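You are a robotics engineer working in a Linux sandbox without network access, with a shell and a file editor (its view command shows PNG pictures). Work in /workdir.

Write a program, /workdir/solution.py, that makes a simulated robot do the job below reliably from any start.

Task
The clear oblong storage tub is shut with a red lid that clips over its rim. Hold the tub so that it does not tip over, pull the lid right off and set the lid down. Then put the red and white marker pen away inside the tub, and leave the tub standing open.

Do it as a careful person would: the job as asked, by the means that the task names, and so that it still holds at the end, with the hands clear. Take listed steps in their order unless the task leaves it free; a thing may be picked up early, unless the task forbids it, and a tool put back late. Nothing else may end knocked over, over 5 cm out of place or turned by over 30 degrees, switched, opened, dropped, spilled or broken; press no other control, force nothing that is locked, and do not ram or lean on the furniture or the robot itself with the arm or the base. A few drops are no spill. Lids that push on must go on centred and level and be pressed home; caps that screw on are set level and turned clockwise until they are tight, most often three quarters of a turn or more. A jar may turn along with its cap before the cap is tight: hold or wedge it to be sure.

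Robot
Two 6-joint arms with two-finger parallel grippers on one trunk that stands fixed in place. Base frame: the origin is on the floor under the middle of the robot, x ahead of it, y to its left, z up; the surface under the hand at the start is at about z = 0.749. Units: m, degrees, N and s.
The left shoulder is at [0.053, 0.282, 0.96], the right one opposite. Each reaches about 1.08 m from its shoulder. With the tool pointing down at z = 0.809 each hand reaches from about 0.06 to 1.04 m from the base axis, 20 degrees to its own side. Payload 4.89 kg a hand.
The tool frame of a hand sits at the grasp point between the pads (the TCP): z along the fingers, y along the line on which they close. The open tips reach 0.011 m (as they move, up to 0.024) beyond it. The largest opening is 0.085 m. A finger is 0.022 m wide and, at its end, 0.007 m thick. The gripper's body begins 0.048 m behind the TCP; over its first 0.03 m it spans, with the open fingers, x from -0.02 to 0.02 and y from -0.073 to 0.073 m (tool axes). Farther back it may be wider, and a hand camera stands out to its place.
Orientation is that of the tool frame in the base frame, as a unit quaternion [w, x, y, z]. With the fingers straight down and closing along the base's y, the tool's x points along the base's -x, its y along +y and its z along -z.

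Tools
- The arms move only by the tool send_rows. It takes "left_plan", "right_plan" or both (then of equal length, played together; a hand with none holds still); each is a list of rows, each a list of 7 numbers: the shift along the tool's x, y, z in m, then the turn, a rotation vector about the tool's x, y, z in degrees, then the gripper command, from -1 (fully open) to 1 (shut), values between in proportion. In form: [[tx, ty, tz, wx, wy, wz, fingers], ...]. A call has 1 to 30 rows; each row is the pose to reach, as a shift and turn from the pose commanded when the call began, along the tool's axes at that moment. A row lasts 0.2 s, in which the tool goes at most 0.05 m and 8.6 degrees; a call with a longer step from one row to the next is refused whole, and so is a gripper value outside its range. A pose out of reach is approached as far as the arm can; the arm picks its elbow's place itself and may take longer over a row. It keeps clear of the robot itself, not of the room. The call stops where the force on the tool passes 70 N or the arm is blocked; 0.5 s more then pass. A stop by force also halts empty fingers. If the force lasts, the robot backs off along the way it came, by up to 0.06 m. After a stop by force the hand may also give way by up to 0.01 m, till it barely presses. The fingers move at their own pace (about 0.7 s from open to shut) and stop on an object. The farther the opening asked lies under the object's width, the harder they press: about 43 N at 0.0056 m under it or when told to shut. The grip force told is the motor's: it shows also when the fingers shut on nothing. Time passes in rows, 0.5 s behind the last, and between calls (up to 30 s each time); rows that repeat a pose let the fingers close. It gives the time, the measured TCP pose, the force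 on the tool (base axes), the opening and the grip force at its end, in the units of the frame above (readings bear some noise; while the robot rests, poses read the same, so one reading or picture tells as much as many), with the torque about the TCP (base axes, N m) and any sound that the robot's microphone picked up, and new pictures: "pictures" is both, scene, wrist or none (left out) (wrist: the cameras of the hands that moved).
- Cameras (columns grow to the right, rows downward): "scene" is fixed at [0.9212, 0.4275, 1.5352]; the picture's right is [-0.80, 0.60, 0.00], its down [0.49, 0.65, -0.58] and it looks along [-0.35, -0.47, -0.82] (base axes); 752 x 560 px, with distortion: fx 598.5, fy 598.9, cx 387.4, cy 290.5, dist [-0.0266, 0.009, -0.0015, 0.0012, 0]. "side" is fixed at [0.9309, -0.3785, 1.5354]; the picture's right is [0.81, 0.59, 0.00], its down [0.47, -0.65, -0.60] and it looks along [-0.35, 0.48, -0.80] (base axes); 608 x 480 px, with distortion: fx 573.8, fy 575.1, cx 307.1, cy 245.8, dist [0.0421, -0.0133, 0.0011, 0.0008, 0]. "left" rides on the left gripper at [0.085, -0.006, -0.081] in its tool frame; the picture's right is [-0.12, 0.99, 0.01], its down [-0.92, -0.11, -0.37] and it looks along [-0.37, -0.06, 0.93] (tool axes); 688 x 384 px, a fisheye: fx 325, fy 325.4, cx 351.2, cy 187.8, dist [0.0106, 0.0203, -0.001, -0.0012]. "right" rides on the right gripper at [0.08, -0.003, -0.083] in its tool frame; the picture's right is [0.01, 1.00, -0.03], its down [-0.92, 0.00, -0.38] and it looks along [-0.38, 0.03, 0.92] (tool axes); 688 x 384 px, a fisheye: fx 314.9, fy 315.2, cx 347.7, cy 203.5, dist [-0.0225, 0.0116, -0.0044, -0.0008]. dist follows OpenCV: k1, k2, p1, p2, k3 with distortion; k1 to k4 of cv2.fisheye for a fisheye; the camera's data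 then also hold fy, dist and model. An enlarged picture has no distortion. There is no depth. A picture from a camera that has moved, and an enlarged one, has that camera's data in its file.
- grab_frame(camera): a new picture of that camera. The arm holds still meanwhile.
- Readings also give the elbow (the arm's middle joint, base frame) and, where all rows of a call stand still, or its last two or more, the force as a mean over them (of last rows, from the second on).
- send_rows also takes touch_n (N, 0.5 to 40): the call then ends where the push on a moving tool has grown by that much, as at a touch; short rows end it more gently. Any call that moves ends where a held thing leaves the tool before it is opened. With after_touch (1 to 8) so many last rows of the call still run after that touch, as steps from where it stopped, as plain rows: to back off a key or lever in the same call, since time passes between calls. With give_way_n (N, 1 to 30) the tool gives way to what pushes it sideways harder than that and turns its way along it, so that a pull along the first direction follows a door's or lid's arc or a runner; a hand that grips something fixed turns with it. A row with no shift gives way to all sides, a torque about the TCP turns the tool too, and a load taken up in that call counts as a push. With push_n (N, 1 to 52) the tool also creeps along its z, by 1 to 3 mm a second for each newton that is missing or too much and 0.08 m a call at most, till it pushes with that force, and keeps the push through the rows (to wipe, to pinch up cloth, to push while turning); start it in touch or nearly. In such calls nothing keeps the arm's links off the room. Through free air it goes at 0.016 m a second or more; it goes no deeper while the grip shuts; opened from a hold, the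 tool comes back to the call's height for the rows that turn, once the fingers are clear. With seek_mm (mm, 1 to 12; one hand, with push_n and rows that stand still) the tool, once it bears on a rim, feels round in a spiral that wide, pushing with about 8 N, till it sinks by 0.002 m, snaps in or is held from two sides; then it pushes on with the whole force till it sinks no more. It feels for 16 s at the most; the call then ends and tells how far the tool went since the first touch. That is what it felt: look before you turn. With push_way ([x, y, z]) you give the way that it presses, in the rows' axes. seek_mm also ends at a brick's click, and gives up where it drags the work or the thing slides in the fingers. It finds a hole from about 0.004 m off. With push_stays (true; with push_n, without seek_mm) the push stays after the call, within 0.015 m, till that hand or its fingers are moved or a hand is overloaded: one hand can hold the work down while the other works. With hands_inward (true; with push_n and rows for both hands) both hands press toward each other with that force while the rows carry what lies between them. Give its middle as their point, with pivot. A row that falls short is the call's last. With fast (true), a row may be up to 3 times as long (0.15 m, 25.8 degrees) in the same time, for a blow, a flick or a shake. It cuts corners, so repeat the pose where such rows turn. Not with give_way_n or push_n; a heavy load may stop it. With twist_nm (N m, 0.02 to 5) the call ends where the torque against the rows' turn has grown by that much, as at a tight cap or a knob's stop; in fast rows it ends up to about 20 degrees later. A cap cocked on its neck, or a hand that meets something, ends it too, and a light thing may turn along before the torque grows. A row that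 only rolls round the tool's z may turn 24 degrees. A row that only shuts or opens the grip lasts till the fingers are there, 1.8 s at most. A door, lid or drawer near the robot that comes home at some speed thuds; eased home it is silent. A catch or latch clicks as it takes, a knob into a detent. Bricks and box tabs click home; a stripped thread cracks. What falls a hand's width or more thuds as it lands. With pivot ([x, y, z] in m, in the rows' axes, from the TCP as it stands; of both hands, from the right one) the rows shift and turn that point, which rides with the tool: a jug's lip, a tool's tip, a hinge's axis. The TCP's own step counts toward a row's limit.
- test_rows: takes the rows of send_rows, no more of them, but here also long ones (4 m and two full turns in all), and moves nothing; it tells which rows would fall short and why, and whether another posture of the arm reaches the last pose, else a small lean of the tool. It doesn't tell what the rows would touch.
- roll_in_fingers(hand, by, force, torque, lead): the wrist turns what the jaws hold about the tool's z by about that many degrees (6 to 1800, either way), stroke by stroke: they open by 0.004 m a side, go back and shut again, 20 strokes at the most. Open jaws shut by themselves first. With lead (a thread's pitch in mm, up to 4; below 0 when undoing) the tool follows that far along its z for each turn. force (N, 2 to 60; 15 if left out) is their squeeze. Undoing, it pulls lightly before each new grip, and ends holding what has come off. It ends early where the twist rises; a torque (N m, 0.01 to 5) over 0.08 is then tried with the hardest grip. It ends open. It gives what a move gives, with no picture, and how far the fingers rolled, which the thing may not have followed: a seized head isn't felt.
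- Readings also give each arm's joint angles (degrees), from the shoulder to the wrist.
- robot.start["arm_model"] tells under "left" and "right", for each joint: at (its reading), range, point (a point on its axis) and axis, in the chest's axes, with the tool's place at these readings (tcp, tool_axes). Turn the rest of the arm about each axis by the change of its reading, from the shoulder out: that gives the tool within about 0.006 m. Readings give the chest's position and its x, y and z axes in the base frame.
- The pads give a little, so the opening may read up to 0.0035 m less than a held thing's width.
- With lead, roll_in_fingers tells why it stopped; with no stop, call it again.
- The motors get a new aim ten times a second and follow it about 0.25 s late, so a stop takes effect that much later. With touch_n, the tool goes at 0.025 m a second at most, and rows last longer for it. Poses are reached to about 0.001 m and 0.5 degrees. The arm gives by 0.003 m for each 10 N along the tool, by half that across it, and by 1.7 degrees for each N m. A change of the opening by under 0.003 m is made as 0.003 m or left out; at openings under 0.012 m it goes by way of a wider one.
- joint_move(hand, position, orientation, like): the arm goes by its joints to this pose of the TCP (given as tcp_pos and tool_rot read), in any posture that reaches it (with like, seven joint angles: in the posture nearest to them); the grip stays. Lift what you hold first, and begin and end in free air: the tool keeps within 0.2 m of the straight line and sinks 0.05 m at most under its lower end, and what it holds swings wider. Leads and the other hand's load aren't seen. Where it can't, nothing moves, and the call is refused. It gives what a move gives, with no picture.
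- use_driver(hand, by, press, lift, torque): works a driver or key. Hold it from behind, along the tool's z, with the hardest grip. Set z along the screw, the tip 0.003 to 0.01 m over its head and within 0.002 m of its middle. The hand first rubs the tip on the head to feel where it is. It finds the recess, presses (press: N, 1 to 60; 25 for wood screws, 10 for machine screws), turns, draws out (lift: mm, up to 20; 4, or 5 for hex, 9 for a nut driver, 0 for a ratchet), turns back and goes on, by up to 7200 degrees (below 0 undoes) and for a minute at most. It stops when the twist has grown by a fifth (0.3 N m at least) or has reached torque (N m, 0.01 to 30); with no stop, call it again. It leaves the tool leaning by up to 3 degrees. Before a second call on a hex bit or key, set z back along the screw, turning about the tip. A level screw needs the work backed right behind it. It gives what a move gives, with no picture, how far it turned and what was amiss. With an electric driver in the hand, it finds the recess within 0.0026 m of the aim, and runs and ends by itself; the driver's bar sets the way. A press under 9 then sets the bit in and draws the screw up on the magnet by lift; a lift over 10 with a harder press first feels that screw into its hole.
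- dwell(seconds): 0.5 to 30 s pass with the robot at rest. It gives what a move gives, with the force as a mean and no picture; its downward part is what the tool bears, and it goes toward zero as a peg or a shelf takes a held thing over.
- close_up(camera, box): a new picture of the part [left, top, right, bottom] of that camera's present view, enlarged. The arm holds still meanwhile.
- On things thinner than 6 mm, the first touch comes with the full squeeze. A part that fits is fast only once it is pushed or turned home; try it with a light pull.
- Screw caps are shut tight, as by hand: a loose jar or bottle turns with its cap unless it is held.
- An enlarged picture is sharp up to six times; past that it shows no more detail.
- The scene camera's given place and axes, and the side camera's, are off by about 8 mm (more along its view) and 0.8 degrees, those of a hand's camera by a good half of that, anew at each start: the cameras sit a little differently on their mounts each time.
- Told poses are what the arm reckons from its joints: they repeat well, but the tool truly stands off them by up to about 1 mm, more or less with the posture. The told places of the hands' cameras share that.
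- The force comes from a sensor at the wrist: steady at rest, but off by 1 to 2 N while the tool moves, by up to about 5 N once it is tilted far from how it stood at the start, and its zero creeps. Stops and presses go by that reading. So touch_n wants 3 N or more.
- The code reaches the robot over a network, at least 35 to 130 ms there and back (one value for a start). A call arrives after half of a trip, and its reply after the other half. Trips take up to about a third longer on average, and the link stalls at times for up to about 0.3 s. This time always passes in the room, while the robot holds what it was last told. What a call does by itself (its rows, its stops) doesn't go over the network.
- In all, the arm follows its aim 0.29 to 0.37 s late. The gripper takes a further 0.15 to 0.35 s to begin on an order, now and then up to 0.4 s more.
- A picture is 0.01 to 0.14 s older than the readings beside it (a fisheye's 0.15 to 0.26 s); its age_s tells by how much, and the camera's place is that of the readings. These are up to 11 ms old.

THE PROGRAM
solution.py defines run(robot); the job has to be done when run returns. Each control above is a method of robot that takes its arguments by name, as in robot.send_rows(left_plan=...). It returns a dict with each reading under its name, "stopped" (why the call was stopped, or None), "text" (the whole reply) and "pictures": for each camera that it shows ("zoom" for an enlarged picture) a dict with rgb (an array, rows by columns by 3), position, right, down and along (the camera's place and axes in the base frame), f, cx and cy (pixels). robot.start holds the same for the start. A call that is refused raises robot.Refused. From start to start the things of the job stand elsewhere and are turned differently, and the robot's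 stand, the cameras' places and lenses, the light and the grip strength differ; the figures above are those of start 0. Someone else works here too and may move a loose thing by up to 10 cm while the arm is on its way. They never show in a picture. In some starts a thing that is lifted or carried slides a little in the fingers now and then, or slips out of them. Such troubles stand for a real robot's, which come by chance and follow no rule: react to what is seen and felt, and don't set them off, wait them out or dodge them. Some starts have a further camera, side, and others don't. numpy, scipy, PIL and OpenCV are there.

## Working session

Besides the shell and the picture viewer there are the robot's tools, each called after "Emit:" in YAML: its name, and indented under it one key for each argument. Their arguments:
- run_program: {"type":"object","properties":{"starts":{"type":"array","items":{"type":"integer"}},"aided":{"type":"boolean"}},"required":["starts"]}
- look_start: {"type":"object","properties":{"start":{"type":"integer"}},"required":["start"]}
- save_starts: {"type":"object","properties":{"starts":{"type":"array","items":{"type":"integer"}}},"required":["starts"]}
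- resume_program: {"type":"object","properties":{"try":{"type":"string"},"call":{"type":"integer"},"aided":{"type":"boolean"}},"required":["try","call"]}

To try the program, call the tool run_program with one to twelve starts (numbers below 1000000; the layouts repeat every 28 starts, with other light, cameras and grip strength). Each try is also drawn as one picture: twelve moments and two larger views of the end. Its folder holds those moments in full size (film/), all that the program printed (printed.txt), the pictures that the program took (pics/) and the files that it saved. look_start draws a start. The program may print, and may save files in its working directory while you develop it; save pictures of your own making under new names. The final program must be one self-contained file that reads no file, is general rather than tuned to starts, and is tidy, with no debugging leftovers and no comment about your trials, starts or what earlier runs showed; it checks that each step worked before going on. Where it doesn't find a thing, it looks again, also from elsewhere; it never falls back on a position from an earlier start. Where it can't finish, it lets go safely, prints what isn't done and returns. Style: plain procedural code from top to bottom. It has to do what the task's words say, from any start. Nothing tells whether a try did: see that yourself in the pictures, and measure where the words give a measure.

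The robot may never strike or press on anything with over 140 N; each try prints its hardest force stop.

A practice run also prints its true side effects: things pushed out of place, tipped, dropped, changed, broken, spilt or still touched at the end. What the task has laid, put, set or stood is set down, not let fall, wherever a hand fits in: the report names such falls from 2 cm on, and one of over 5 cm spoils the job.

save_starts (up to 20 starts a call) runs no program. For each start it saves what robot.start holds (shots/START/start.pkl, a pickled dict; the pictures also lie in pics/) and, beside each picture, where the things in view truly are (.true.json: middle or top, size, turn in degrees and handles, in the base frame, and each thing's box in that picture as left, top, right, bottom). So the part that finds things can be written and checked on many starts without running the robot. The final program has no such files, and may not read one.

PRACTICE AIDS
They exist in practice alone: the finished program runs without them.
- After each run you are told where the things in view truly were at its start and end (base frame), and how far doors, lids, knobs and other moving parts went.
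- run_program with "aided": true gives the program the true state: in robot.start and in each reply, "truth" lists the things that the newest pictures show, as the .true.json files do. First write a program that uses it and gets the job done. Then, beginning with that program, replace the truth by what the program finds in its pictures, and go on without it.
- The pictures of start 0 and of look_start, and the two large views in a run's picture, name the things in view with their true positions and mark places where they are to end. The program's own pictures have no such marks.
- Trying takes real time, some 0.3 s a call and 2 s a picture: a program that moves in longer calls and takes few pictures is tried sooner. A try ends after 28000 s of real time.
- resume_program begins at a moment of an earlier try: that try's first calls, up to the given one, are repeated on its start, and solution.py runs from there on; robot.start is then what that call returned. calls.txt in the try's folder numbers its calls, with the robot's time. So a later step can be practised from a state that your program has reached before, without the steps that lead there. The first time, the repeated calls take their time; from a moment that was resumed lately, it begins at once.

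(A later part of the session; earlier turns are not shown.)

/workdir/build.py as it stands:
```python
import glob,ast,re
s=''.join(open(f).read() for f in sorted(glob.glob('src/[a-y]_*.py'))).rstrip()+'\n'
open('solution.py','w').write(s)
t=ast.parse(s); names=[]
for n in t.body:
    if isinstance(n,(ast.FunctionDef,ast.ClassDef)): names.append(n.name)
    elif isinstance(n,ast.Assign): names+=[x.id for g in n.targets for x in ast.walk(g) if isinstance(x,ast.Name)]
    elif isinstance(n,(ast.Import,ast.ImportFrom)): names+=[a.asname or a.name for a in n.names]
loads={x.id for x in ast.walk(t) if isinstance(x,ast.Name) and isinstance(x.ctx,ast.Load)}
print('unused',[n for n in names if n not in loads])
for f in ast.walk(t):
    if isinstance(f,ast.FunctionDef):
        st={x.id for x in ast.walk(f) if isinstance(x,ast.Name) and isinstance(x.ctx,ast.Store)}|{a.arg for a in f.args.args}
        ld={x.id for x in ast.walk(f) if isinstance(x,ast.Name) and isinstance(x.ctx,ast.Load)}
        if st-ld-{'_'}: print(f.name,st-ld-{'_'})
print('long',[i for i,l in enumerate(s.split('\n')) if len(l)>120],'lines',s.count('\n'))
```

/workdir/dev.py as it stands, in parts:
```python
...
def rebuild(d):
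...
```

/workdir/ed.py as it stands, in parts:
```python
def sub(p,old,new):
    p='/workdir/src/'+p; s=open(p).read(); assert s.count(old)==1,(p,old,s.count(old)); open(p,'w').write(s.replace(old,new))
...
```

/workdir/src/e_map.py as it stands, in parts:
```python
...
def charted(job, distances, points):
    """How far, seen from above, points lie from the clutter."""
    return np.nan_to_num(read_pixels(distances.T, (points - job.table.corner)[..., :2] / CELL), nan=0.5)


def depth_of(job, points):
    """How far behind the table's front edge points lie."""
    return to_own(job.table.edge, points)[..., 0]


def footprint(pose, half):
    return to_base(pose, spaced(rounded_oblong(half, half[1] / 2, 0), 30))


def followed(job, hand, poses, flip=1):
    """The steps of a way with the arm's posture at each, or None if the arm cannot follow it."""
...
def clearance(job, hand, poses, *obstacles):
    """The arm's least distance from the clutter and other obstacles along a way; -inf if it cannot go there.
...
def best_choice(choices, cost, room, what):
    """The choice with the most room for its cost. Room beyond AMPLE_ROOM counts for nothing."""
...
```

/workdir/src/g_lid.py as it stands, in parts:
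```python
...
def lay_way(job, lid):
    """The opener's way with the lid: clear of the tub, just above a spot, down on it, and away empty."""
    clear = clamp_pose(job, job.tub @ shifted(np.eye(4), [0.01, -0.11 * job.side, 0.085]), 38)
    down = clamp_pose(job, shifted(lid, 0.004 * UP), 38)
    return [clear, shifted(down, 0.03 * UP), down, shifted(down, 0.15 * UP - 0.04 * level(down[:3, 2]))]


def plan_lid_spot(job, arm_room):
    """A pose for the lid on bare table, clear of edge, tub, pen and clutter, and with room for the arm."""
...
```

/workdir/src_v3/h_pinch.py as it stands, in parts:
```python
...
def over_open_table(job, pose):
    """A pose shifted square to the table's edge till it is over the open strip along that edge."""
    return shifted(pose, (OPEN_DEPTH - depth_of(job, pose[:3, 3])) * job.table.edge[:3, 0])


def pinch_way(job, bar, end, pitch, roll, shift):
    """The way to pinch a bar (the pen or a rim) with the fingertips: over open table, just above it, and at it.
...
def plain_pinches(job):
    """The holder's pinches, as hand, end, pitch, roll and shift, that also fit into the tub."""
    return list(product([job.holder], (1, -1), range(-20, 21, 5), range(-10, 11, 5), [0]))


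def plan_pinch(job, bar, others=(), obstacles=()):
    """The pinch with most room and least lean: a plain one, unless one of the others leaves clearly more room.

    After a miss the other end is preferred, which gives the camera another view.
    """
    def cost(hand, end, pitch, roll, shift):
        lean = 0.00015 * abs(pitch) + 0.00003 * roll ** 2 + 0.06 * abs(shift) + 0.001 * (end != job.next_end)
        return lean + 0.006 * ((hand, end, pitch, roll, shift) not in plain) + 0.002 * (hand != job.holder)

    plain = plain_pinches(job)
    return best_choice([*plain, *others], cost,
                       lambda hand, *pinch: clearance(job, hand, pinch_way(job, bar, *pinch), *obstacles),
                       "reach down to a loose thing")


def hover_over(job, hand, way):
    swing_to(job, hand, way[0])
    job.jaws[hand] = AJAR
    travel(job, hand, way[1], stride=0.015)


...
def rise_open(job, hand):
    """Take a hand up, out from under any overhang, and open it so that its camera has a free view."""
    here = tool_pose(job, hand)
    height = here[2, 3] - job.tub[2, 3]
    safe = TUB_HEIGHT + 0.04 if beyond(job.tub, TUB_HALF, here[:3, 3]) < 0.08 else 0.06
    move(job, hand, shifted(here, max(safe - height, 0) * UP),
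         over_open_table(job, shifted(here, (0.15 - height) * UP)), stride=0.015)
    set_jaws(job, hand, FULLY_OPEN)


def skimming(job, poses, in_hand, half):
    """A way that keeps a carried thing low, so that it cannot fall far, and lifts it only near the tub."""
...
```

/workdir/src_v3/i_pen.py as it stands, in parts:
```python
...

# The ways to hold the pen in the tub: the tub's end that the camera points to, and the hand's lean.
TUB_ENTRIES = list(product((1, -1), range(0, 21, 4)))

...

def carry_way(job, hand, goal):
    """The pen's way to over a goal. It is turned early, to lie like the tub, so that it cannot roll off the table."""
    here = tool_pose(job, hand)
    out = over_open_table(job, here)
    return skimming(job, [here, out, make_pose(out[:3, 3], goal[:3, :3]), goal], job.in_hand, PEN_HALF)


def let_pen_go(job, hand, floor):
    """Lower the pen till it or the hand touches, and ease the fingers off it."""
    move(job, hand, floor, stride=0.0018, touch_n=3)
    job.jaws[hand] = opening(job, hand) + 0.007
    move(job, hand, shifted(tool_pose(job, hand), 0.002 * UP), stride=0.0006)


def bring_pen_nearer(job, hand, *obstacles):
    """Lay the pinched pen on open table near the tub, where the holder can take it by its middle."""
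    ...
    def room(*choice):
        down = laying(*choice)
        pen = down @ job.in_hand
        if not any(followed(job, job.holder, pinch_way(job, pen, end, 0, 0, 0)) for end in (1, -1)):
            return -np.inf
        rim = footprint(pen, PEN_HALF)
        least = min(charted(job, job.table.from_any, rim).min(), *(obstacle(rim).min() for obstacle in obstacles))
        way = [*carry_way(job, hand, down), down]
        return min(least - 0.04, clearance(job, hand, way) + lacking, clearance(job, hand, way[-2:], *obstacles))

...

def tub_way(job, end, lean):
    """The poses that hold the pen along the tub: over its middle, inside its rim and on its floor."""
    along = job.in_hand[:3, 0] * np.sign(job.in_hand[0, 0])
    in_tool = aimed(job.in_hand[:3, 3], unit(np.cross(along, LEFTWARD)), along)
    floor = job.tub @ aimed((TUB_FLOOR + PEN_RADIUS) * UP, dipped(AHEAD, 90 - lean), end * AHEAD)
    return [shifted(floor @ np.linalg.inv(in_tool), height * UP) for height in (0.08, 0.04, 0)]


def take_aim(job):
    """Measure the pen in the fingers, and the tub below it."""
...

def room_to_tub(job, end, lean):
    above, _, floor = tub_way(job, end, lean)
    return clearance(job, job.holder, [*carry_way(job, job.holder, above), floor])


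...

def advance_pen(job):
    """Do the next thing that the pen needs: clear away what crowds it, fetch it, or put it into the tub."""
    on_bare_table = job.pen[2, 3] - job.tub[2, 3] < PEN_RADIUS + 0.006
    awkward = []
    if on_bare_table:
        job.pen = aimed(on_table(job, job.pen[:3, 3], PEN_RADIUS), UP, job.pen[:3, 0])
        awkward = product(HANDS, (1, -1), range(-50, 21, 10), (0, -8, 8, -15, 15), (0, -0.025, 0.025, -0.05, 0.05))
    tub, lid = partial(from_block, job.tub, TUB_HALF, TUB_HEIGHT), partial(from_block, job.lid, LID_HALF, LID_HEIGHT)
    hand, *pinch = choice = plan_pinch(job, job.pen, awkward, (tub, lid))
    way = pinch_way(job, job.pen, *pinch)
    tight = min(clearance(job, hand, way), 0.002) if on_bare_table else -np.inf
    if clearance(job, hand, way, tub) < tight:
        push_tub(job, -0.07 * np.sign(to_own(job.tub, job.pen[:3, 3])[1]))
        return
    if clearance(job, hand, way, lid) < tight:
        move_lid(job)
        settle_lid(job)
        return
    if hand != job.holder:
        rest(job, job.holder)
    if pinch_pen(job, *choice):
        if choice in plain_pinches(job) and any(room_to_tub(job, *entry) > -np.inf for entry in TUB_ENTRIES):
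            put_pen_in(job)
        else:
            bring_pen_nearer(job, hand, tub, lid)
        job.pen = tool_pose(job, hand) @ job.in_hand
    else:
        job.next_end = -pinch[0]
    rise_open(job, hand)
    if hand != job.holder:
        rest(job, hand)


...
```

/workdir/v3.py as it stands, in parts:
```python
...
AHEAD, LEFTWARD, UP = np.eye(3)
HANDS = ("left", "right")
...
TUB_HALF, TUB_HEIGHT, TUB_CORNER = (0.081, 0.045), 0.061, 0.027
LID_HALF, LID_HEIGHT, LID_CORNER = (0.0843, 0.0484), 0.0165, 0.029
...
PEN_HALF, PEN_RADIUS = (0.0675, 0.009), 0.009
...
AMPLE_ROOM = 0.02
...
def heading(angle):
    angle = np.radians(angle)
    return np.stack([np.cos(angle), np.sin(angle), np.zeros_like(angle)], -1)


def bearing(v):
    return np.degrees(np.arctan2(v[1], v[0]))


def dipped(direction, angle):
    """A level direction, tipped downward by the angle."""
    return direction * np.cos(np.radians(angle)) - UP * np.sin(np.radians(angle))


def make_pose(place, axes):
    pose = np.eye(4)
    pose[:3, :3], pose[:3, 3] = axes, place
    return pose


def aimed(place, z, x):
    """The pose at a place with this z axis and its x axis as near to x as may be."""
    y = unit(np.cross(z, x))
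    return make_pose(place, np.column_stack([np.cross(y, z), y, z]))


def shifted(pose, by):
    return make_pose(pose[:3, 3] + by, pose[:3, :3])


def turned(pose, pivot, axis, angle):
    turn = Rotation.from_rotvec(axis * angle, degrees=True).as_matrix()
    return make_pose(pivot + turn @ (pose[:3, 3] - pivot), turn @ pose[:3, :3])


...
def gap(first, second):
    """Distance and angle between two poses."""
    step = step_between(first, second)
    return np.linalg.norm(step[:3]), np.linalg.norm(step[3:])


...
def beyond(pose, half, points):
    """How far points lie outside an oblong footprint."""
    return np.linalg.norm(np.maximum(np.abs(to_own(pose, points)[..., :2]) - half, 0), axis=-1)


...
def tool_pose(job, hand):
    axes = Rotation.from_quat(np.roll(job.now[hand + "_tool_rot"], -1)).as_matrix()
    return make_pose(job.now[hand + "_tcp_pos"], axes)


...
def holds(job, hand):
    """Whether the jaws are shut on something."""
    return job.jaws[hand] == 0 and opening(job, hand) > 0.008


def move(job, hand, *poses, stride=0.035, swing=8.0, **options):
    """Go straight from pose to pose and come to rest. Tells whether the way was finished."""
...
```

```bash
cd /workdir && python - <<'EOF'
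from ed import *
s=open('src/h_pinch.py').read()
a=s.index('def plan_pinch'); b=s.index('def hover_over')
s=s[:a]+'''def plan_pinch(job, bar, others=(), obstacles=(), toll=lambda choice: 0):
    """Of the plain pinches and the others, the one with most room, least lean and least toll for what follows.

    After a miss the other end is preferred, which gives the camera another view.
    """
    def cost(hand, end, pitch, roll, shift):
        lean = 0.00015 * abs(pitch) + 0.00003 * roll ** 2 + 0.06 * abs(shift)
        return lean + 0.001 * (end != job.next_end) + 0.002 * (hand != job.holder)

    def room(hand, *pinch):
        least = min(clearance(job, hand, pinch_way(job, bar, *pinch), *obstacles), AMPLE_ROOM)
        return least - toll((hand, *pinch)) if least > -np.inf else least

    return best_choice([*plain_pinches(job), *others], cost, room, "reach down to a loose thing")


'''+s[b:]
open('src/h_pinch.py','w').write(s)
f='i_pen.py'
sub(f,'''# The ways to hold the pen in the tub: the tub's end that the camera points to, and the hand's lean.
TUB_ENTRIES = list(product((1, -1), range(0, 21, 4)))''','''# The ways to hold the pen in the tub: its slope, and the tub's end that the camera points to.
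TUB_ENTRIES = list(product(range(0, 21, 4), (1, -1)))''')
sub(f,'''def carry_way(job, hand, goal):''','''def carry_way(job, grip, goal):''')
sub(f,'''    here = tool_pose(job, hand)
    out = over_open_table(job, here)
    return skimming(job, [here, out, make_pose(out[:3, 3], goal[:3, :3]), goal], job.in_hand, PEN_HALF)''','''    out, in_hand = over_open_table(job, grip), np.linalg.inv(grip) @ job.pen
    return skimming(job, [grip, out, make_pose(out[:3, 3], goal[:3, :3]), goal], in_hand, PEN_HALF)''')
s=open('src/'+f).read().replace('carry_way(job, hand, down)','carry_way(job, grip, down)'); open('src/'+f,'w').write(s)
sub(f,'''def tub_way(job, end, lean):''','''def tub_way(job, in_hand, slope, end):''')
sub(f,'''    along = job.in_hand[:3, 0] * np.sign(job.in_hand[0, 0])
    in_tool = aimed(job.in_hand[:3, 3],''','''    along = in_hand[:3, 0] * np.sign(in_hand[0, 0])
    in_tool = aimed(in_hand[:3, 3],''')
sub(f,'dipped(AHEAD, 90 - lean)','dipped(AHEAD, 90 - slope)')
s=open('src/'+f).read()
a=s.index('def room_to_tub'); b=s.index('def advance_pen')
s=s[:a]+'''def room_to_tub(job, grip, *entry):
    above, _, floor = tub_way(job, np.linalg.inv(grip) @ job.pen, *entry)
    if not followed(job, job.holder, [above, floor]):
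        return -np.inf
    return clearance(job, job.holder, [*carry_way(job, grip, above), floor])


def least_slope(job, choice, grip):
    """The least slope at which a pinch gets the pen into the tub, or None if it has to be taken anew for that."""
    entries = TUB_ENTRIES if choice in plain_pinches(job) else []
    return next((slope for slope, end in entries if room_to_tub(job, grip, slope, end) > -np.inf), None)


def pen_toll(job, choice):
    slope = least_slope(job, choice, pinch_way(job, job.pen, *choice[1:])[-1])
    return 0.008 if slope is None else 0.0002 * slope


def put_pen_in(job):
    """Carry the pen to the tub and lay it inside. If that will not do, it goes back on the table."""
    hand, grip = job.holder, tool_pose(job, job.holder)

    def cost(slope, end):
        return 0.00005 * gap(grip, tub_way(job, job.in_hand, slope, end)[0])[1] + 0.001 * slope

    entry = best_choice(TUB_ENTRIES, cost, partial(room_to_tub, job, grip), "bring the pen to the tub")
    way = carry_way(job, grip, tub_way(job, job.in_hand, *entry)[0])
    if move(job, hand, *way, stride=0.016) and holds(job, hand) and take_aim(job):
        above, inside, floor = tub_way(job, job.in_hand, *entry)
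        if move(job, hand, above, inside, stride=0.003, touch_n=3):
            let_pen_go(job, hand, floor)
    if holds(job, hand) and move(job, hand, *way[::-1], stride=0.016):
        let_pen_go(job, hand, grip)


'''+s[b:]
open('src/'+f,'w').write(s)
sub(f,'plan_pinch(job, job.pen, awkward, (tub, lid))','plan_pinch(job, job.pen, awkward, (tub, lid), partial(pen_toll, job))')
sub(f,'''        if choice in plain_pinches(job) and any(room_to_tub(job, *entry) > -np.inf for entry in TUB_ENTRIES):
            put_pen_in(job)
        else:
            bring_pen_nearer(job, hand, tub, lid)
''','''        if least_slope(job, choice, tool_pose(job, hand)) is None:
            bring_pen_nearer(job, hand, tub, lid)
        else:
            put_pen_in(job)
''')
EOF
python build.py
cat > t18.py <<'EOF'
from dev import *
from multiprocessing import Pool
import collections
def work(d):
    job=rebuild(d); g=np.random.default_rng(1); home,pen0=job.tub,job.pen; out=[]; ok=collections.Counter(); tmax=0
    job.lid=plan_lid_spot(job,lambda lid: clearance(job,'right',lay_way(job,lid)))
    for k in range(int(sys.argv[1])):
        mv=lambda p,a: shifted(turned(p,p[:3,3],UP,g.uniform(-a,a)),heading(g.uniform(0,360))*g.uniform(0.06,0.1))
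        job.tub=home if k==0 else mv(home,30); job.pen=mv(pen0,40) if k%2 else pen0
        if min(depth_of(job,job.tub[:3,3])-0.06,depth_of(job,job.pen[:3,3])-0.04)<0 or beyond(job.tub,TUB_HALF,footprint(job.pen,PEN_HALF)).min()<0.005 or min(beyond(job.lid,LID_HALF,footprint(p,h)).min() for p,h in((job.tub,TUB_HALF),(job.pen,PEN_HALF)))<0.005 or min(charted(job,job.table.from_any,footprint(p,h)).min() for p,h in((job.tub,TUB_HALF),(job.pen,PEN_HALF)))<0: continue
        desc=f'tub {job.tub[:2,3].round(2)} {bearing(job.tub[:3,0]):.0f}'; t0=time.process_time()
        aw=product(HANDS, (1, -1), range(-50, 21, 10), (0, -8, 8, -15, 15), (0, -0.025, 0.025, -0.05, 0.05))
        obs=partial(from_block, job.tub, TUB_HALF, TUB_HEIGHT), partial(from_block, job.lid, LID_HALF, LID_HEIGHT)
        try: c=plan_pinch(job,job.pen,aw,obs,partial(pen_toll,job))
        except Setback as e: out.append(desc+str(e)); continue
        tmax=max(tmax,time.process_time()-t0); way=pinch_way(job,job.pen,*c[1:]); s=least_slope(job,c,way[-1]); ok[s]+=1
        if k==0: out.append(f'{c[1:4]} {s}')
        if s is None: out.append(f'{desc} {c} room {clearance(job,c[0],way,*obs):.3f}')
    return d[4:],[dict(ok),'%.0fs'%tmax]+out
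if __name__=='__main__':
    ds='024_start56 024_start86 017_start7 029_start93 017_start10 036_start42 036_start44 044_start19 036_start48 044_start50 039_start23 039_start27'.split()
    with Pool() as p:
        for d,out in p.map(work,ds,1): print(d,*out[:7],sep=' | ')
EOF
time python t18.py 30
```

```text
unused ['run']
long [] lines 1313
start56 | {0: 11} | 4s | (-1, 5, 10) 0
start86 | {0: 9, None: 1} | 2s | (1, 0, 0) 0 | tub [0.82 0.2 ] -43 ('left', 1, 0, 0, -0.05) room 0.028
start7 | {0: 11} | 3s | (1, 0, 0) 0
start93 | {0: 15} | 3s | (1, 0, -5) 0
start10 | {4: 1, 0: 7, None: 1, 16: 1, 12: 1, 8: 1} | 2s | (1, 0, 0) 4 | tub [0.95 0.05] -69 ('left', 1, -10, -15, -0.05) room 0.026
start42 | {0: 12, None: 1} | 1s | (1, 0, 0) 0 | tub [0.98 0.15] -58 ('left', 1, 0, 15, 0) room 0.049
start44 | {0: 9, None: 1} | 3s | (1, 0, -5) 0 | tub [0.88 0.09] -60 ('left', 1, -20, -15, -0.025) room 0.010
start19 | {0: 7, 4: 1, None: 1} | 1s | (1, 0, 0) 0 | tub [ 0.84 -0.03] -58 ('left', 1, 10, 0, 0.05) room 0.018
start48 | {0: 11, 4: 1, 8: 1} | 2s | (1, 0, 0) 0
start50 | {0: 9, None: 3, 8: 1} | 2s | (1, 10, 0) 0 | tub [0.97 0.1 ] -70 ('right', 1, -10, 8, 0) room -0.025 | tub [ 0.84 -0.  ] -75 ('left', 1, 0, 0, 0.05) room 0.024 | tub [ 0.85 -0.01] -56 ('left', 1, 10, 15, 0.05) room 0.010
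start23 | {0: 15} | 1s | (-1, 0, 0) 0
start27 | {0: 11, None: 1} | 3s | (1, 15, -5) 0 | tub [0.56 0.7 ] -43 ('left', 1, 0, 0, -0.05) room 0.020
real	1m34.614s
user	2m49.813s
sys	0m0.638s
```

```bash
cd /workdir && ls && ls src && wc -l src/*.py && cat hook_far.py && cat sh.sh ev.sh && cat t16.py && ls runs 2>/dev/null | tail -5
```

```text
arm.py
build.py
cam.py
dev.py
ed.py
ev.sh
exp.py
exp_head.py
files.txt
hook_cramp.py
hook_drop.py
hook_far.py
hook_pinch.py
hook_tub.py
kin.py
lib0.py
m0.png
m1.png
mont.py
pen.sh
pics
res3.pkl
res4.pkl
res8.pkl
runs
sh.sh
shots
solution.py
src
src_v1
src_v2
src_v3
start0
t.py
t10.py
t11.py
t12.py
t13.py
t14.py
t15.py
t16.py
t17.py
t18.py
t2.py
t3.py
t4.py
t5.py
t6.py
t7.py
t8.py
t9.py
tr.py
trace.txt
v1.py
v2.py
v3.py
a_head.py
b_arm.py
c_cam.py
d_find.py
e_map.py
f_tub.py
g_lid.py
h_pinch.py
i_pen.py
y_run.py
z_dev.py
zz_plan.py
  161 src/a_head.py
  112 src/b_arm.py
   62 src/c_cam.py
  167 src/d_find.py
  114 src/e_map.py
  126 src/f_tub.py
  184 src/g_lid.py
  149 src/h_pinch.py
  200 src/i_pen.py
   40 src/y_run.py
   67 src/z_dev.py
    1 src/zz_plan.py
 1383 total
def _PLAN(g): return []
_ht,_pr=hold_tub,plan_run_in
_N=[1]
def plan_run_in(job):
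    r=_pr(job)
    if _N: job.flip=_N.pop()
    _tr('RUN-IN',r,job.flip,job.run_in); return r
def hold_tub(job):
    _ht(job); lid=job.lid
    new=shifted(job.tub,np.array([0.09,-0.01,0]))
    slide_tub(job,new); leave_tub(job); _tr('DEV MOVED TUB'); job.lid=lid
    _ht(job)
# usage: sh.sh run start [from-pattern]
grep -v "sight\|take_view\|view_from_above\|   fit " /workdir/runs/$1_start$2/trace.txt | grep -A300 "${3:-DROPS}" | sed 's/stow_pen\///; s/set_lid_down\///; s/ F \[[^]]*\]//; s/ t [0-9.]* / /; s/STOP stopped in row \([0-9]*\) ([a-z]* hand): the force on the tool changed.*/TOUCH \1/' | cut -c1-165
r=$1; shift
for n in "$@"; do echo == $n; grep "DEV DROP\|left the tool\|LOCATED\|move_lid/set_jaws\|push_tub/move\|pinch_pen/set_jaws\|let_pen_go.*STOP\|CHOICE set\|CHOICE fetch" runs/${r}_start$n/trace.txt | sed 's/stow_pen\///; s/advance_pen\///; s/set_lid_down\///; s/ F \[[^]]*\]//; s/ t [0-9.]* / /; s/STOP stopped in row \([0-9]*\) ([a-z]* hand): the force on the tool changed.*/TOUCH \1/; s/LOCATED \(...\) .*| true/\1/' | cut -c1-115 | head -30; done
import glob,re,numpy as np,sys,pickle
out=[]
for f in sorted(glob.glob('runs/0*/trace.txt')):
    if int(f[5:8])<int(sys.argv[1]): continue
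    try: log=pickle.load(open(f.replace('trace.txt','log.pkl'),'rb'))
    except Exception: continue
    t=[x for e in log if 'lay_lid' in e[1] or 'withdraw' in e[1] for x in e[4] or [] if x['name']=='trimmings tub']
    l=[x for e in log if 'lay_lid' in e[1] for x in e[4] or [] if x['name']=='lid']
    t0=[x for e in log for x in e[4] or [] if x['name']=='trimmings tub']
    if not t: continue
    out.append(f"{f[6:8]}/{f[14:-10]}:{1000*(t[0]['centre'][2]-t0[0]['centre'][2]):.0f},{t[0]['tilt']},{l[0]['tilt'] if l else '-'}")
print(*out,sep='  ')
044_start44
044_start47
044_start50
044_start79
045_start50
```

```bash
cd /workdir && sed -n 1,480p solution.py
```

```text
"""Open the clear storage tub, set its lid down and put the marker pen inside.

One hand (the holder) grips the tub's body from the end that faces the table's edge. The other
(the opener) clamps a long edge of the lid, peels it off and lays it on bare table. The holder
then lets go, fetches the pen and lowers it into the tub.

Poses are 4 x 4 matrices in the base frame; lengths are in metres and angles in degrees.
"""
from contextlib import suppress
from functools import partial
from itertools import product
from operator import itemgetter
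from types import SimpleNamespace

import cv2
import numpy as np
from scipy import ndimage
from scipy.optimize import least_squares
from scipy.spatial.distance import cdist
from scipy.spatial.transform import Rotation

AHEAD, LEFTWARD, UP = np.eye(3)
HANDS = ("left", "right")
ROUGH_TABLE_Z = 0.75
CELL = 0.004            # mesh of the grids laid over the table
MOUNT_SPREAD = np.array([0.004, 0.004, 0.009, 0.45, 0.45, 0.7])     # likely error of a hand camera's told pose

# Tub, lid and pen each have x along their length and z up. The tub's origin is the middle of its
# foot, the lid's the middle of its skirt's lower edge, the pen's its middle, with x toward the cap.
TUB_HALF, TUB_HEIGHT, TUB_CORNER = (0.081, 0.045), 0.061, 0.027
LID_HALF, LID_HEIGHT, LID_CORNER = (0.0843, 0.0484), 0.0165, 0.029
TUB_FLOOR = 0.004       # thickness of the tub's floor
TUB_WAIST = 0.0776      # the opening of jaws that grip the tub's body
TUB_PLAY = 0.023        # fingers in its middle go this far sideways till they meet the wall
LID_SEAT = 0.051        # height of the lid's origin on the shut tub
LID_FLAPS = 0.006       # its end flaps hang this far below the skirt
LID_RIM = 0.012         # width of its raised rim
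PEN_HALF, PEN_RADIUS = (0.0675, 0.009), 0.009
PEN_BARREL = (-0.0595, 0.0205)      # its white part, along x

FULLY_OPEN, AJAR = 0.085, 0.036
TIP = 0.0225            # nearly shut fingers reach this far beyond the TCP
# Balls (centre in the tool frame, radius) round the fingers, their knuckles and links, the hand's body and its camera.
FINGER_BALLS = np.array([[0, 0.019, 0.004, 0.012], [0, 0.038, -0.032, 0.013], [0, 0.043, -0.06, 0.017],
                         [0, 0.05, -0.088, 0.017]])
HAND_BALLS = np.vstack([FINGER_BALLS, FINGER_BALLS * [1, -1, 1, 1],
                        [0, 0, -0.11, 0.042], [0, 0, -0.17, 0.042], [0.085, 0, -0.1, 0.03]])
JOINT_RADIUS = 0.06
CLUTTER_HEIGHT = 0.24   # anything big on the table is taken to be this tall
OVERHANG = 0.1          # and to jut out over its foot by this share of the height
AMPLE_ROOM = 0.02
OPEN_DEPTH = 0.1        # things are carried this far behind the table's edge
TRIES = 5


class Setback(Exception):
    """A step has failed in a way that trying again did not mend."""


# ---------------------------------------------------------------- geometry

def unit(v):
    return v / np.linalg.norm(v, axis=-1, keepdims=True)


def level(v):
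    return unit(v * [1.0, 1.0, 0.0])


def heading(angle):
    angle = np.radians(angle)
    return np.stack([np.cos(angle), np.sin(angle), np.zeros_like(angle)], -1)


def bearing(v):
    return np.degrees(np.arctan2(v[1], v[0]))


def dipped(direction, angle):
    """A level direction, tipped downward by the angle."""
    return direction * np.cos(np.radians(angle)) - UP * np.sin(np.radians(angle))


def make_pose(place, axes):
    pose = np.eye(4)
    pose[:3, :3], pose[:3, 3] = axes, place
    return pose


def aimed(place, z, x):
    """The pose at a place with this z axis and its x axis as near to x as may be."""
    y = unit(np.cross(z, x))
    return make_pose(place, np.column_stack([np.cross(y, z), y, z]))


def shifted(pose, by):
    return make_pose(pose[:3, 3] + by, pose[:3, :3])


def turned(pose, pivot, axis, angle):
    turn = Rotation.from_rotvec(axis * angle, degrees=True).as_matrix()
    return make_pose(pivot + turn @ (pose[:3, 3] - pivot), turn @ pose[:3, :3])


def stepped(pose, step):
    """The pose after a shift (step[:3]) and a turn (step[3:]) in its own axes."""
    return pose @ make_pose(step[:3], Rotation.from_rotvec(step[3:], degrees=True).as_matrix())


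def step_between(first, second):
    change = np.linalg.inv(first) @ second
    return np.r_[change[:3, 3], Rotation.from_matrix(change[:3, :3]).as_rotvec(degrees=True)]


def gap(first, second):
    """Distance and angle between two poses."""
    step = step_between(first, second)
    return np.linalg.norm(step[:3]), np.linalg.norm(step[3:])


def filled_in(poses, stride, swing):
    """A way through the poses in even steps of at most this length and angle."""
    way = [poses[0]]
    for first, second in zip(poses, poses[1:]):
        distance, angle = gap(first, second)
        count = int(max(distance / stride, angle / swing)) + 1
        step = step_between(first, second)
        way += [stepped(first, step * (k + 1) / count) for k in range(count)]
    return way


def to_base(pose, points):
    return np.asarray(points) @ pose[:3, :3].T + pose[:3, 3]


def to_own(pose, points):
    return (np.asarray(points) - pose[:3, 3]) @ pose[:3, :3]


def rounded_oblong(half, corner, z, inset=0.0):
    """The corner points of an oblong with rounded corners, anticlockwise."""
    arcs = []
    for k, (sx, sy) in enumerate([(1, 1), (-1, 1), (-1, -1), (1, -1)]):
        centre = [sx * (half[0] - corner), sy * (half[1] - corner), z]
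        arcs.append(centre + (corner - inset) * heading(90 * k + np.linspace(0, 90, 7)))
    return np.vstack(arcs)


def spaced(loop, count):
    """Evenly spaced points on a closed line."""
    loop = np.vstack([loop, loop[:1]])
    run_length = np.r_[0, np.cumsum(np.linalg.norm(np.diff(loop, axis=0), axis=1))]
    marks = np.linspace(0, run_length[-1], count, endpoint=False)
    return np.column_stack([np.interp(marks, run_length, column) for column in loop.T])


def beyond(pose, half, points):
    """How far points lie outside an oblong footprint."""
    return np.linalg.norm(np.maximum(np.abs(to_own(pose, points)[..., :2]) - half, 0), axis=-1)


# ---------------------------------------------------------------- arms

def read_arm(start, hand):
    """Link lengths and joint limits of one arm."""
    model = start["arm_model"][hand]
    chest = np.array(start["chest axes"])
    points = start["chest position"] + np.array([*model["point"], model["tcp"]]) @ chest
    axes = np.array(model["axis"]) @ chest
    in_plane = points - np.outer(points @ axes[1], axes[1])
    return SimpleNamespace(
        base=points[0],
        offset=(points[5] - points[0]) @ axes[1],
        upper=np.linalg.norm(in_plane[3] - in_plane[1]),
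        fore=np.linalg.norm(in_plane[4] - in_plane[3]),
        link=abs((points[7] - points[5]) @ axes[5]),
        tool=abs((points[7] - points[5]) @ axes[6]),
        limits=np.array(model["range"]))


def posture(arm, pose, flip=1):
    """Joint angles and joint places for a tool pose, or None if it is out of easy reach.

    flip is 1 for the wrist as it hangs with the tool down, and -1 for the wrist turned over,
    which keeps the forearm above a tool that points outward.
    """
    side, x, z = np.sign(arm.offset), pose[:3, 0], pose[:3, 2]
    wrist = pose[:3, 3] - arm.tool * z
    away = wrist - arm.base
    if np.hypot(*away[:2]) < 1.5 * abs(arm.offset):
        return None
    pan = np.arctan2(away[1], away[0]) - np.arcsin(arm.offset / np.hypot(*away[:2]))
    ahead = heading(np.degrees(pan))
    across = np.cross(UP, ahead)
    link = flip * unit(np.cross(z, across))
    knuckle = wrist - arm.link * link
    cuff = knuckle - arm.offset * across
    out, rise = (cuff - arm.base) @ ahead, cuff[2] - arm.base[2]
    reach = np.hypot(out, rise)
    if not 0.15 < reach < arm.upper + arm.fore - 0.012:
        return None
    bend = np.arccos((reach ** 2 - arm.upper ** 2 - arm.fore ** 2) / (2 * arm.upper * arm.fore))
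    lean = np.arctan2(out, rise) - np.arctan2(arm.fore * np.sin(bend), arm.upper + arm.fore * np.cos(bend))
    joints = np.degrees([side * pan, lean, 0, bend, lean + bend + np.arctan2(link[2], link @ ahead),
                         flip * np.arccos(side * z @ across), side * np.arctan2(np.cross(x, link) @ z, -link @ x)])
    joints = arm.limits[:, 0] + (joints - arm.limits[:, 0]) % 360
    spare = np.minimum(joints - arm.limits[:, 0], arm.limits[:, 1] - joints)
    if np.delete(spare, 2).min() < 5:
        return None
    elbow = arm.base + arm.upper * (ahead * np.sin(lean) + UP * np.cos(lean))
    return SimpleNamespace(joints=joints, wrist=wrist, knuckle=knuckle, cuff=cuff, elbow=elbow)


def tool_pose(job, hand):
    axes = Rotation.from_quat(np.roll(job.now[hand + "_tool_rot"], -1)).as_matrix()
    return make_pose(job.now[hand + "_tcp_pos"], axes)


def opening(job, hand):
    return job.now[hand + "_width"]


def holds(job, hand):
    """Whether the jaws are shut on something."""
    return job.jaws[hand] == 0 and opening(job, hand) > 0.008


def move(job, hand, *poses, stride=0.035, swing=8.0, **options):
    """Go straight from pose to pose and come to rest. Tells whether the way was finished."""
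    way = filled_in([tool_pose(job, hand), *poses], stride, swing)[1:] + [poses[-1]] * 2
    fingers = 1 - 2 * job.jaws[hand] / FULLY_OPEN
    while way:
        here = tool_pose(job, hand)
        rows = [[*step_between(here, pose).tolist(), fingers] for pose in way[:30]]
        job.now = job.robot.send_rows(**{hand + "_plan": rows}, **options)
        job.popped |= "heard: pop" in job.now["text"]
        if job.now["stopped"]:
            return False
        way = way[30:]
    return True


def travel(job, hand, *poses, **options):
    """A move through free air, which has to arrive."""
    move(job, hand, *poses, **options)
    distance, angle = gap(tool_pose(job, hand), poses[-1])
    if distance > 0.015 or angle > 5:
        raise Setback(f"the {hand} hand did not get where it was sent")


def swing_to(job, hand, pose, flip=1):
    """Go by the joints to a pose in free air, in the given posture of the wrist."""
    goal = posture(job.arms[hand], pose, flip)
    if goal is None:
        raise Setback(f"a pose is out of the {hand} hand's reach")
    turn = np.roll(Rotation.from_matrix(pose[:3, :3]).as_quat(), 1)
    job.now = job.robot.joint_move(hand=hand, position=pose[:3, 3].tolist(), orientation=turn.tolist(),
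                                   like=goal.joints.tolist())
    if job.now["stopped"]:
        raise Setback(f"the {hand} arm met something on its way")
    job.now = job.robot.dwell(seconds=0.5)


def set_jaws(job, hand, width):
    job.jaws[hand] = width
    job.now = job.robot.send_rows(**{hand + "_plan": [[0, 0, 0, 0, 0, 0, 1 - 2 * width / FULLY_OPEN]] * 3})


def rest(job, hand):
    """Draw a hand back to hang in front of its shoulder."""
    swing_to(job, hand, aimed(job.arms[hand].base + [0.33, 0, 0.14], -UP, -AHEAD))


# ---------------------------------------------------------------- pictures

def make_view(picture, mount=np.zeros(6)):
    """A picture with its camera's pose, corrected by the error of the camera's mount."""
    colour = cv2.GaussianBlur(np.float32(picture["rgb"]), (0, 0), 0.7)
    r, g, b = np.moveaxis(colour, -1, 0)
    axes = np.column_stack([picture["right"], picture["down"], picture["along"]])
    told = make_pose(picture["position"], axes)
    return SimpleNamespace(lens=picture, told=told, pose=stepped(told, mount), colour=colour,
                           red=(r - g - np.abs(g - b)) / (r + g + b + 30), pale=np.log(colour.min(-1) + 20),
                           grey=(colour.min(-1) + 20) / (colour.max(-1) + 20))


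def take_view(job, camera):
    picture = job.robot.grab_frame(camera=camera)["pictures"][camera]
    return make_view(picture, job.mounts.get(camera, np.zeros(6)))


def project(view, points, pose=None):
    """Pixels of points of the base frame; NaN for points outside the lens's field."""
    x, y, z = np.moveaxis(to_own(view.pose if pose is None else pose, points), -1, 0)
    lens = view.lens
    k = lens.get("dist", np.zeros(5))
    radius = np.hypot(x, y) + 1e-12
    angle = np.arctan2(radius, z)
    if lens.get("model") == "fisheye":
        gain = angle * np.polyval([k[3], k[2], k[1], k[0], 1], angle ** 2) / radius
        u, v = x * gain, y * gain
    else:
        x, y = x / np.maximum(z, 1e-3), y / np.maximum(z, 1e-3)
        square = x * x + y * y
        gain = np.polyval([k[4], k[1], k[0], 1], square)
        u = x * gain + 2 * k[2] * x * y + k[3] * (square + 2 * x * x)
        v = y * gain + 2 * k[3] * x * y + k[2] * (square + 2 * y * y)
    pixels = np.stack([lens["cx"] + lens["f"] * u, lens["cy"] + lens.get("fy", lens["f"]) * v], -1)
    return np.where(angle[..., None] < 1.0, pixels, np.nan)


def read_pixels(image, pixels):
    """The image's values at pixels; NaN outside it."""
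    if image.ndim == 3:
        return np.stack([read_pixels(plane, pixels) for plane in np.moveaxis(image, -1, 0)], -1)
    columns, rows = np.moveaxis(np.nan_to_num(pixels, nan=-9.0), -1, 0)
    return ndimage.map_coordinates(image, [rows, columns], order=1, cval=np.nan)


def look_down(job, hand, target, distance, facing):
    """A view of the target from a hand's camera, from as steeply above as the arm can get."""
    arm = job.arms[hand]
    outward = level(target - arm.base)
    in_tool = to_base(job.cameras[hand], [0, 0, distance])
    other = tool_pose(job, HANDS[hand == HANDS[0]])
    for lean in range(0, 50, 5):
        axes = turned(aimed(target, -UP, -facing), target, np.cross(outward, UP), lean)
        pose = shifted(axes, -axes[:3, :3] @ in_tool)
        if posture(arm, pose) and posture(arm, shifted(pose, 0.02 * outward)) and gap(pose, other)[0] > 0.25:
            with suppress(job.robot.Refused):
                swing_to(job, hand, pose)
                return take_view(job, hand)
    raise Setback(f"the {hand} hand cannot get near enough to look")


# ---------------------------------------------------------------- finding things

# Points whose hull is each thing's shape, and level rings just outside, just inside and well inside it.
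BODIES = {
    "lid": np.vstack([rounded_oblong(LID_HALF, LID_CORNER, z, inset)
                      for z, inset in [(0, 0), (0.0148, 0), (LID_HEIGHT, 0.003)]]),
    "tub": np.vstack([rounded_oblong(TUB_HALF, TUB_CORNER, z, inset)
                      for z, inset in [(0, 0.016), (0.0585, 0), (TUB_HEIGHT, 0.002)]]),
    "pen": np.vstack([np.roll(radius * heading(np.arange(0, 360, 15)), 1, 1) + [x, 0, 0]
                      for x, radius in [(-PEN_HALF[0], 0.0083), (0.062, PEN_RADIUS), (PEN_HALF[0], 0.005)]])}
RINGS = {thing: np.array([spaced(rounded_oblong(half, corner, z, inset), 40) for inset in insets])
         for thing, half, corner, z, insets in [("lid", LID_HALF, LID_CORNER, 0.01, (-0.016, 0.006, 0.024)),
                                                ("tub", TUB_HALF, TUB_CORNER, TUB_HEIGHT, (-0.008, 0.003, 0.003)),
                                                ("pen", PEN_HALF, 0.008, 0, (-0.009, 0.005, 0.007))]}
# The pixels within which each thing's edges are sought, round by round.
SPANS = {"lid": (24, 12, 5, 3), "tub": (5, 5, 3), "pen": (12, 5, 3)}


def is_red(thing, points):
    """Which points of a thing are red; the others are pale."""
    if thing == "pen":
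        return (points[:, 0] < PEN_BARREL[0]) | (points[:, 0] > PEN_BARREL[1])
    return np.full(len(points), thing == "lid")


def table_grid(centre, reach):
    """A level square grid of points round a centre."""
    marks = np.arange(-reach, reach, CELL)
    return centre + np.stack([*np.meshgrid(marks, marks, indexing="ij"), np.zeros((len(marks),) * 2)], -1)


def spot(view, thing, centre, reach):
    """The few level poses near a centre, and at its height, where the view looks most like the thing.

    Each comes after a likeness: about 1 where red parts are redder and pale parts paler than what lies round them.
    """
    rings, margin = RINGS[thing], int(0.12 / CELL)
    grid = table_grid(centre + rings[0, 0] * UP, reach + margin * CELL)
    pixels, size = project(view, grid), len(grid) - 2 * margin
    red, pale, grey = (read_pixels(image, pixels) / 0.1 for image in (view.red, view.pale, view.grey - 0.6))
    shade = np.maximum(red, 0.3)
    poses = [aimed(np.zeros(3), UP, heading(angle)) for angle in range(0, 360 if thing == "pen" else 180, 6)]
    likeness = []
    for pose in poses:
        votes = {}
        for red_here, probes in zip(is_red(thing, rings[1]), to_base(pose, rings).swapaxes(0, 1)):
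            out, rim, mid = (np.s_[i:i + size, j:j + size] for i, j, _ in np.rint(probes / CELL).astype(int) + margin)
            if red_here:
                contrast = np.minimum(red[rim], red[mid]) - shade[out]
            else:
                contrast = np.minimum(pale[rim] - pale[out], grey[mid])
            votes.setdefault(red_here, []).append(np.minimum(np.fmax(contrast, -0.5), 1))
        likeness.append(np.min([sum(part) / len(part) for part in votes.values()], axis=0))
    best, best_turn = np.max(likeness, axis=0), np.argmax(likeness, axis=0)
    places, found = grid[margin:-margin, margin:-margin] - rings[0, 0] * UP, []
    for _ in range(4):
        peak = np.unravel_index(best.argmax(), best.shape)
        found.append((best[peak], shifted(poses[best_turn[peak]], places[peak])))
        best[np.linalg.norm(places - places[peak], axis=-1) < 0.05] = -1
    return [(score, pose) for score, pose in found if score > 0.2]


def outline(view, thing, pose, span):
    """Points of a thing's silhouette, their outward normals, and where the picture has that edge."""
    body = BODIES[thing]
    gaze = aimed(view.pose[:3, 3], unit(pose[:3, 3] - view.pose[:3, 3]), view.pose[:3, 0])
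    rays = to_own(gaze, to_base(pose, body))
    points = spaced(body[cv2.convexHull(np.float32(rays[:, :2] / rays[:, 2:]), returnPoints=False)[:, 0]], 120)
    pixels = project(view, to_base(pose, points))
    along = unit(np.roll(pixels, -1, 0) - np.roll(pixels, 1, 0))
    normals = np.column_stack([along[:, 1], -along[:, 0]])
    offsets = np.arange(-span - 2, span + 2.1, 0.5)
    scan = pixels[:, None] + offsets[:, None] * normals[:, None]
    tone = np.where(is_red(thing, points)[:, None], read_pixels(view.red, scan), read_pixels(view.pale, scan))
    colour = read_pixels(view.colour, scan)
    fall = np.nan_to_num(tone[:, :-8] - tone[:, 8:])
    slope = np.nan_to_num(np.linalg.norm(colour[:, 3:-5] - colour[:, 5:-3], axis=-1))
    offsets = offsets[4:-4]
    weight = slope ** 2 * (np.abs(offsets - offsets[fall.argmax(1), None]) <= 2) + 1e-9
    edges = pixels + normals * (weight @ offsets / weight.sum(1))[:, None]
    on_flap = (thing == "lid") & (np.abs(points[:, 0]) > LID_HALF[0] - 0.01) & (np.abs(points[:, 1]) < 0.028)
    keep = (fall.max(1) > 0.04) & ~on_flap
    in_picture = np.count_nonzero(np.isfinite(tone).all(1) & ~on_flap)
    return points[keep], normals[keep], edges[keep], max(in_picture, len(points) // 2)


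def softened(misses, scale):
    """Misses made smaller from about this scale on, so that false edges weigh little."""
    return scale * np.sign(misses) * np.sqrt(np.log1p((misses / scale) ** 2))


def fit(views, thing, pose, free=(0, 1, 5), mount=None):
    """Fit a thing's silhouette to views, changing the listed parts of its pose.

    With a mount error given, the views are of one hand camera. That error is then fitted too, and so is
    the little by which the arm strays from its told pose in each view.
    Returns the pose, the mount error and the share of the outline that fits in the worst view.
    """
    free = list(free)
    errors = np.zeros(0) if mount is None else np.r_[mount / MOUNT_SPREAD, np.zeros(3 * len(views))]

    def unpack(values):
        step = np.zeros(6)
        step[free], common, strays = np.split(values, [len(free), len(free) + 6])
        cameras = [shifted(stepped(view.told, common * MOUNT_SPREAD), 0.003 * np.tanh(stray / 3))
                   for view, stray in zip(views, strays.reshape(-1, 3))]
        return stepped(pose, step * np.repeat([0.004, 1], 3)), cameras or [view.pose for view in views]

    def misses(values):
        trial, cameras = unpack(values)
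        return [np.nan_to_num(((project(view, to_base(trial, points), camera) - edges) * normals).sum(1), nan=9.0)
                for view, camera, (points, normals, edges, _) in zip(views, cameras, outlines)]

    def faults(values):
        return np.r_[0.3 * softened(np.concatenate(misses(values)), span / 4), 0.003 * values, values[len(free):]]

    for span in SPANS[thing]:
        outlines = [outline(view, thing, pose, span) for view in views]
        best = least_squares(faults, np.r_[np.zeros(len(free)), errors], max_nfev=25, ftol=1e-4).x
        share = min(np.count_nonzero(np.abs(miss) < 1.5) / seen[3] for miss, seen in zip(misses(best), outlines))
        (pose, placed), errors = unpack(best), best[len(free):]
        for view, camera in zip(views, placed):
            view.pose = camera
    return pose, None if mount is None else errors[:6] * MOUNT_SPREAD, share


def sight(view, thing, centre, reach):
    """The thing's pose near a centre, or None, after a rating up to 1 of how well the view bears it out.

    The thing may be a little nearer or farther than the camera's told place makes it.
    """
    best, eye = (0.57, None), view.pose[:3, 3]
    for (score, guess), free in product(spot(view, thing, centre, reach), [(0, 1, 5), (0, 1, 2, 5)]):
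        pose, _, share = fit([view], thing, guess, free)
        ray, slack = pose[:3, 3] - eye, centre[2] - pose[2, 3]
        rating = share * score ** 0.4 - 4 * abs(slack)
        best = max(best, (rating, shifted(pose, slack * ray / ray[2])), key=itemgetter(0))
    return best


def look(job, thing, centre, reach):
    """The thing's pose from the first camera that shows it well, or None."""
    best = 0.0, None
    for camera in job.all_cameras:
        best = max(best, sight(take_view(job, camera), thing, centre, reach), key=itemgetter(0))
```

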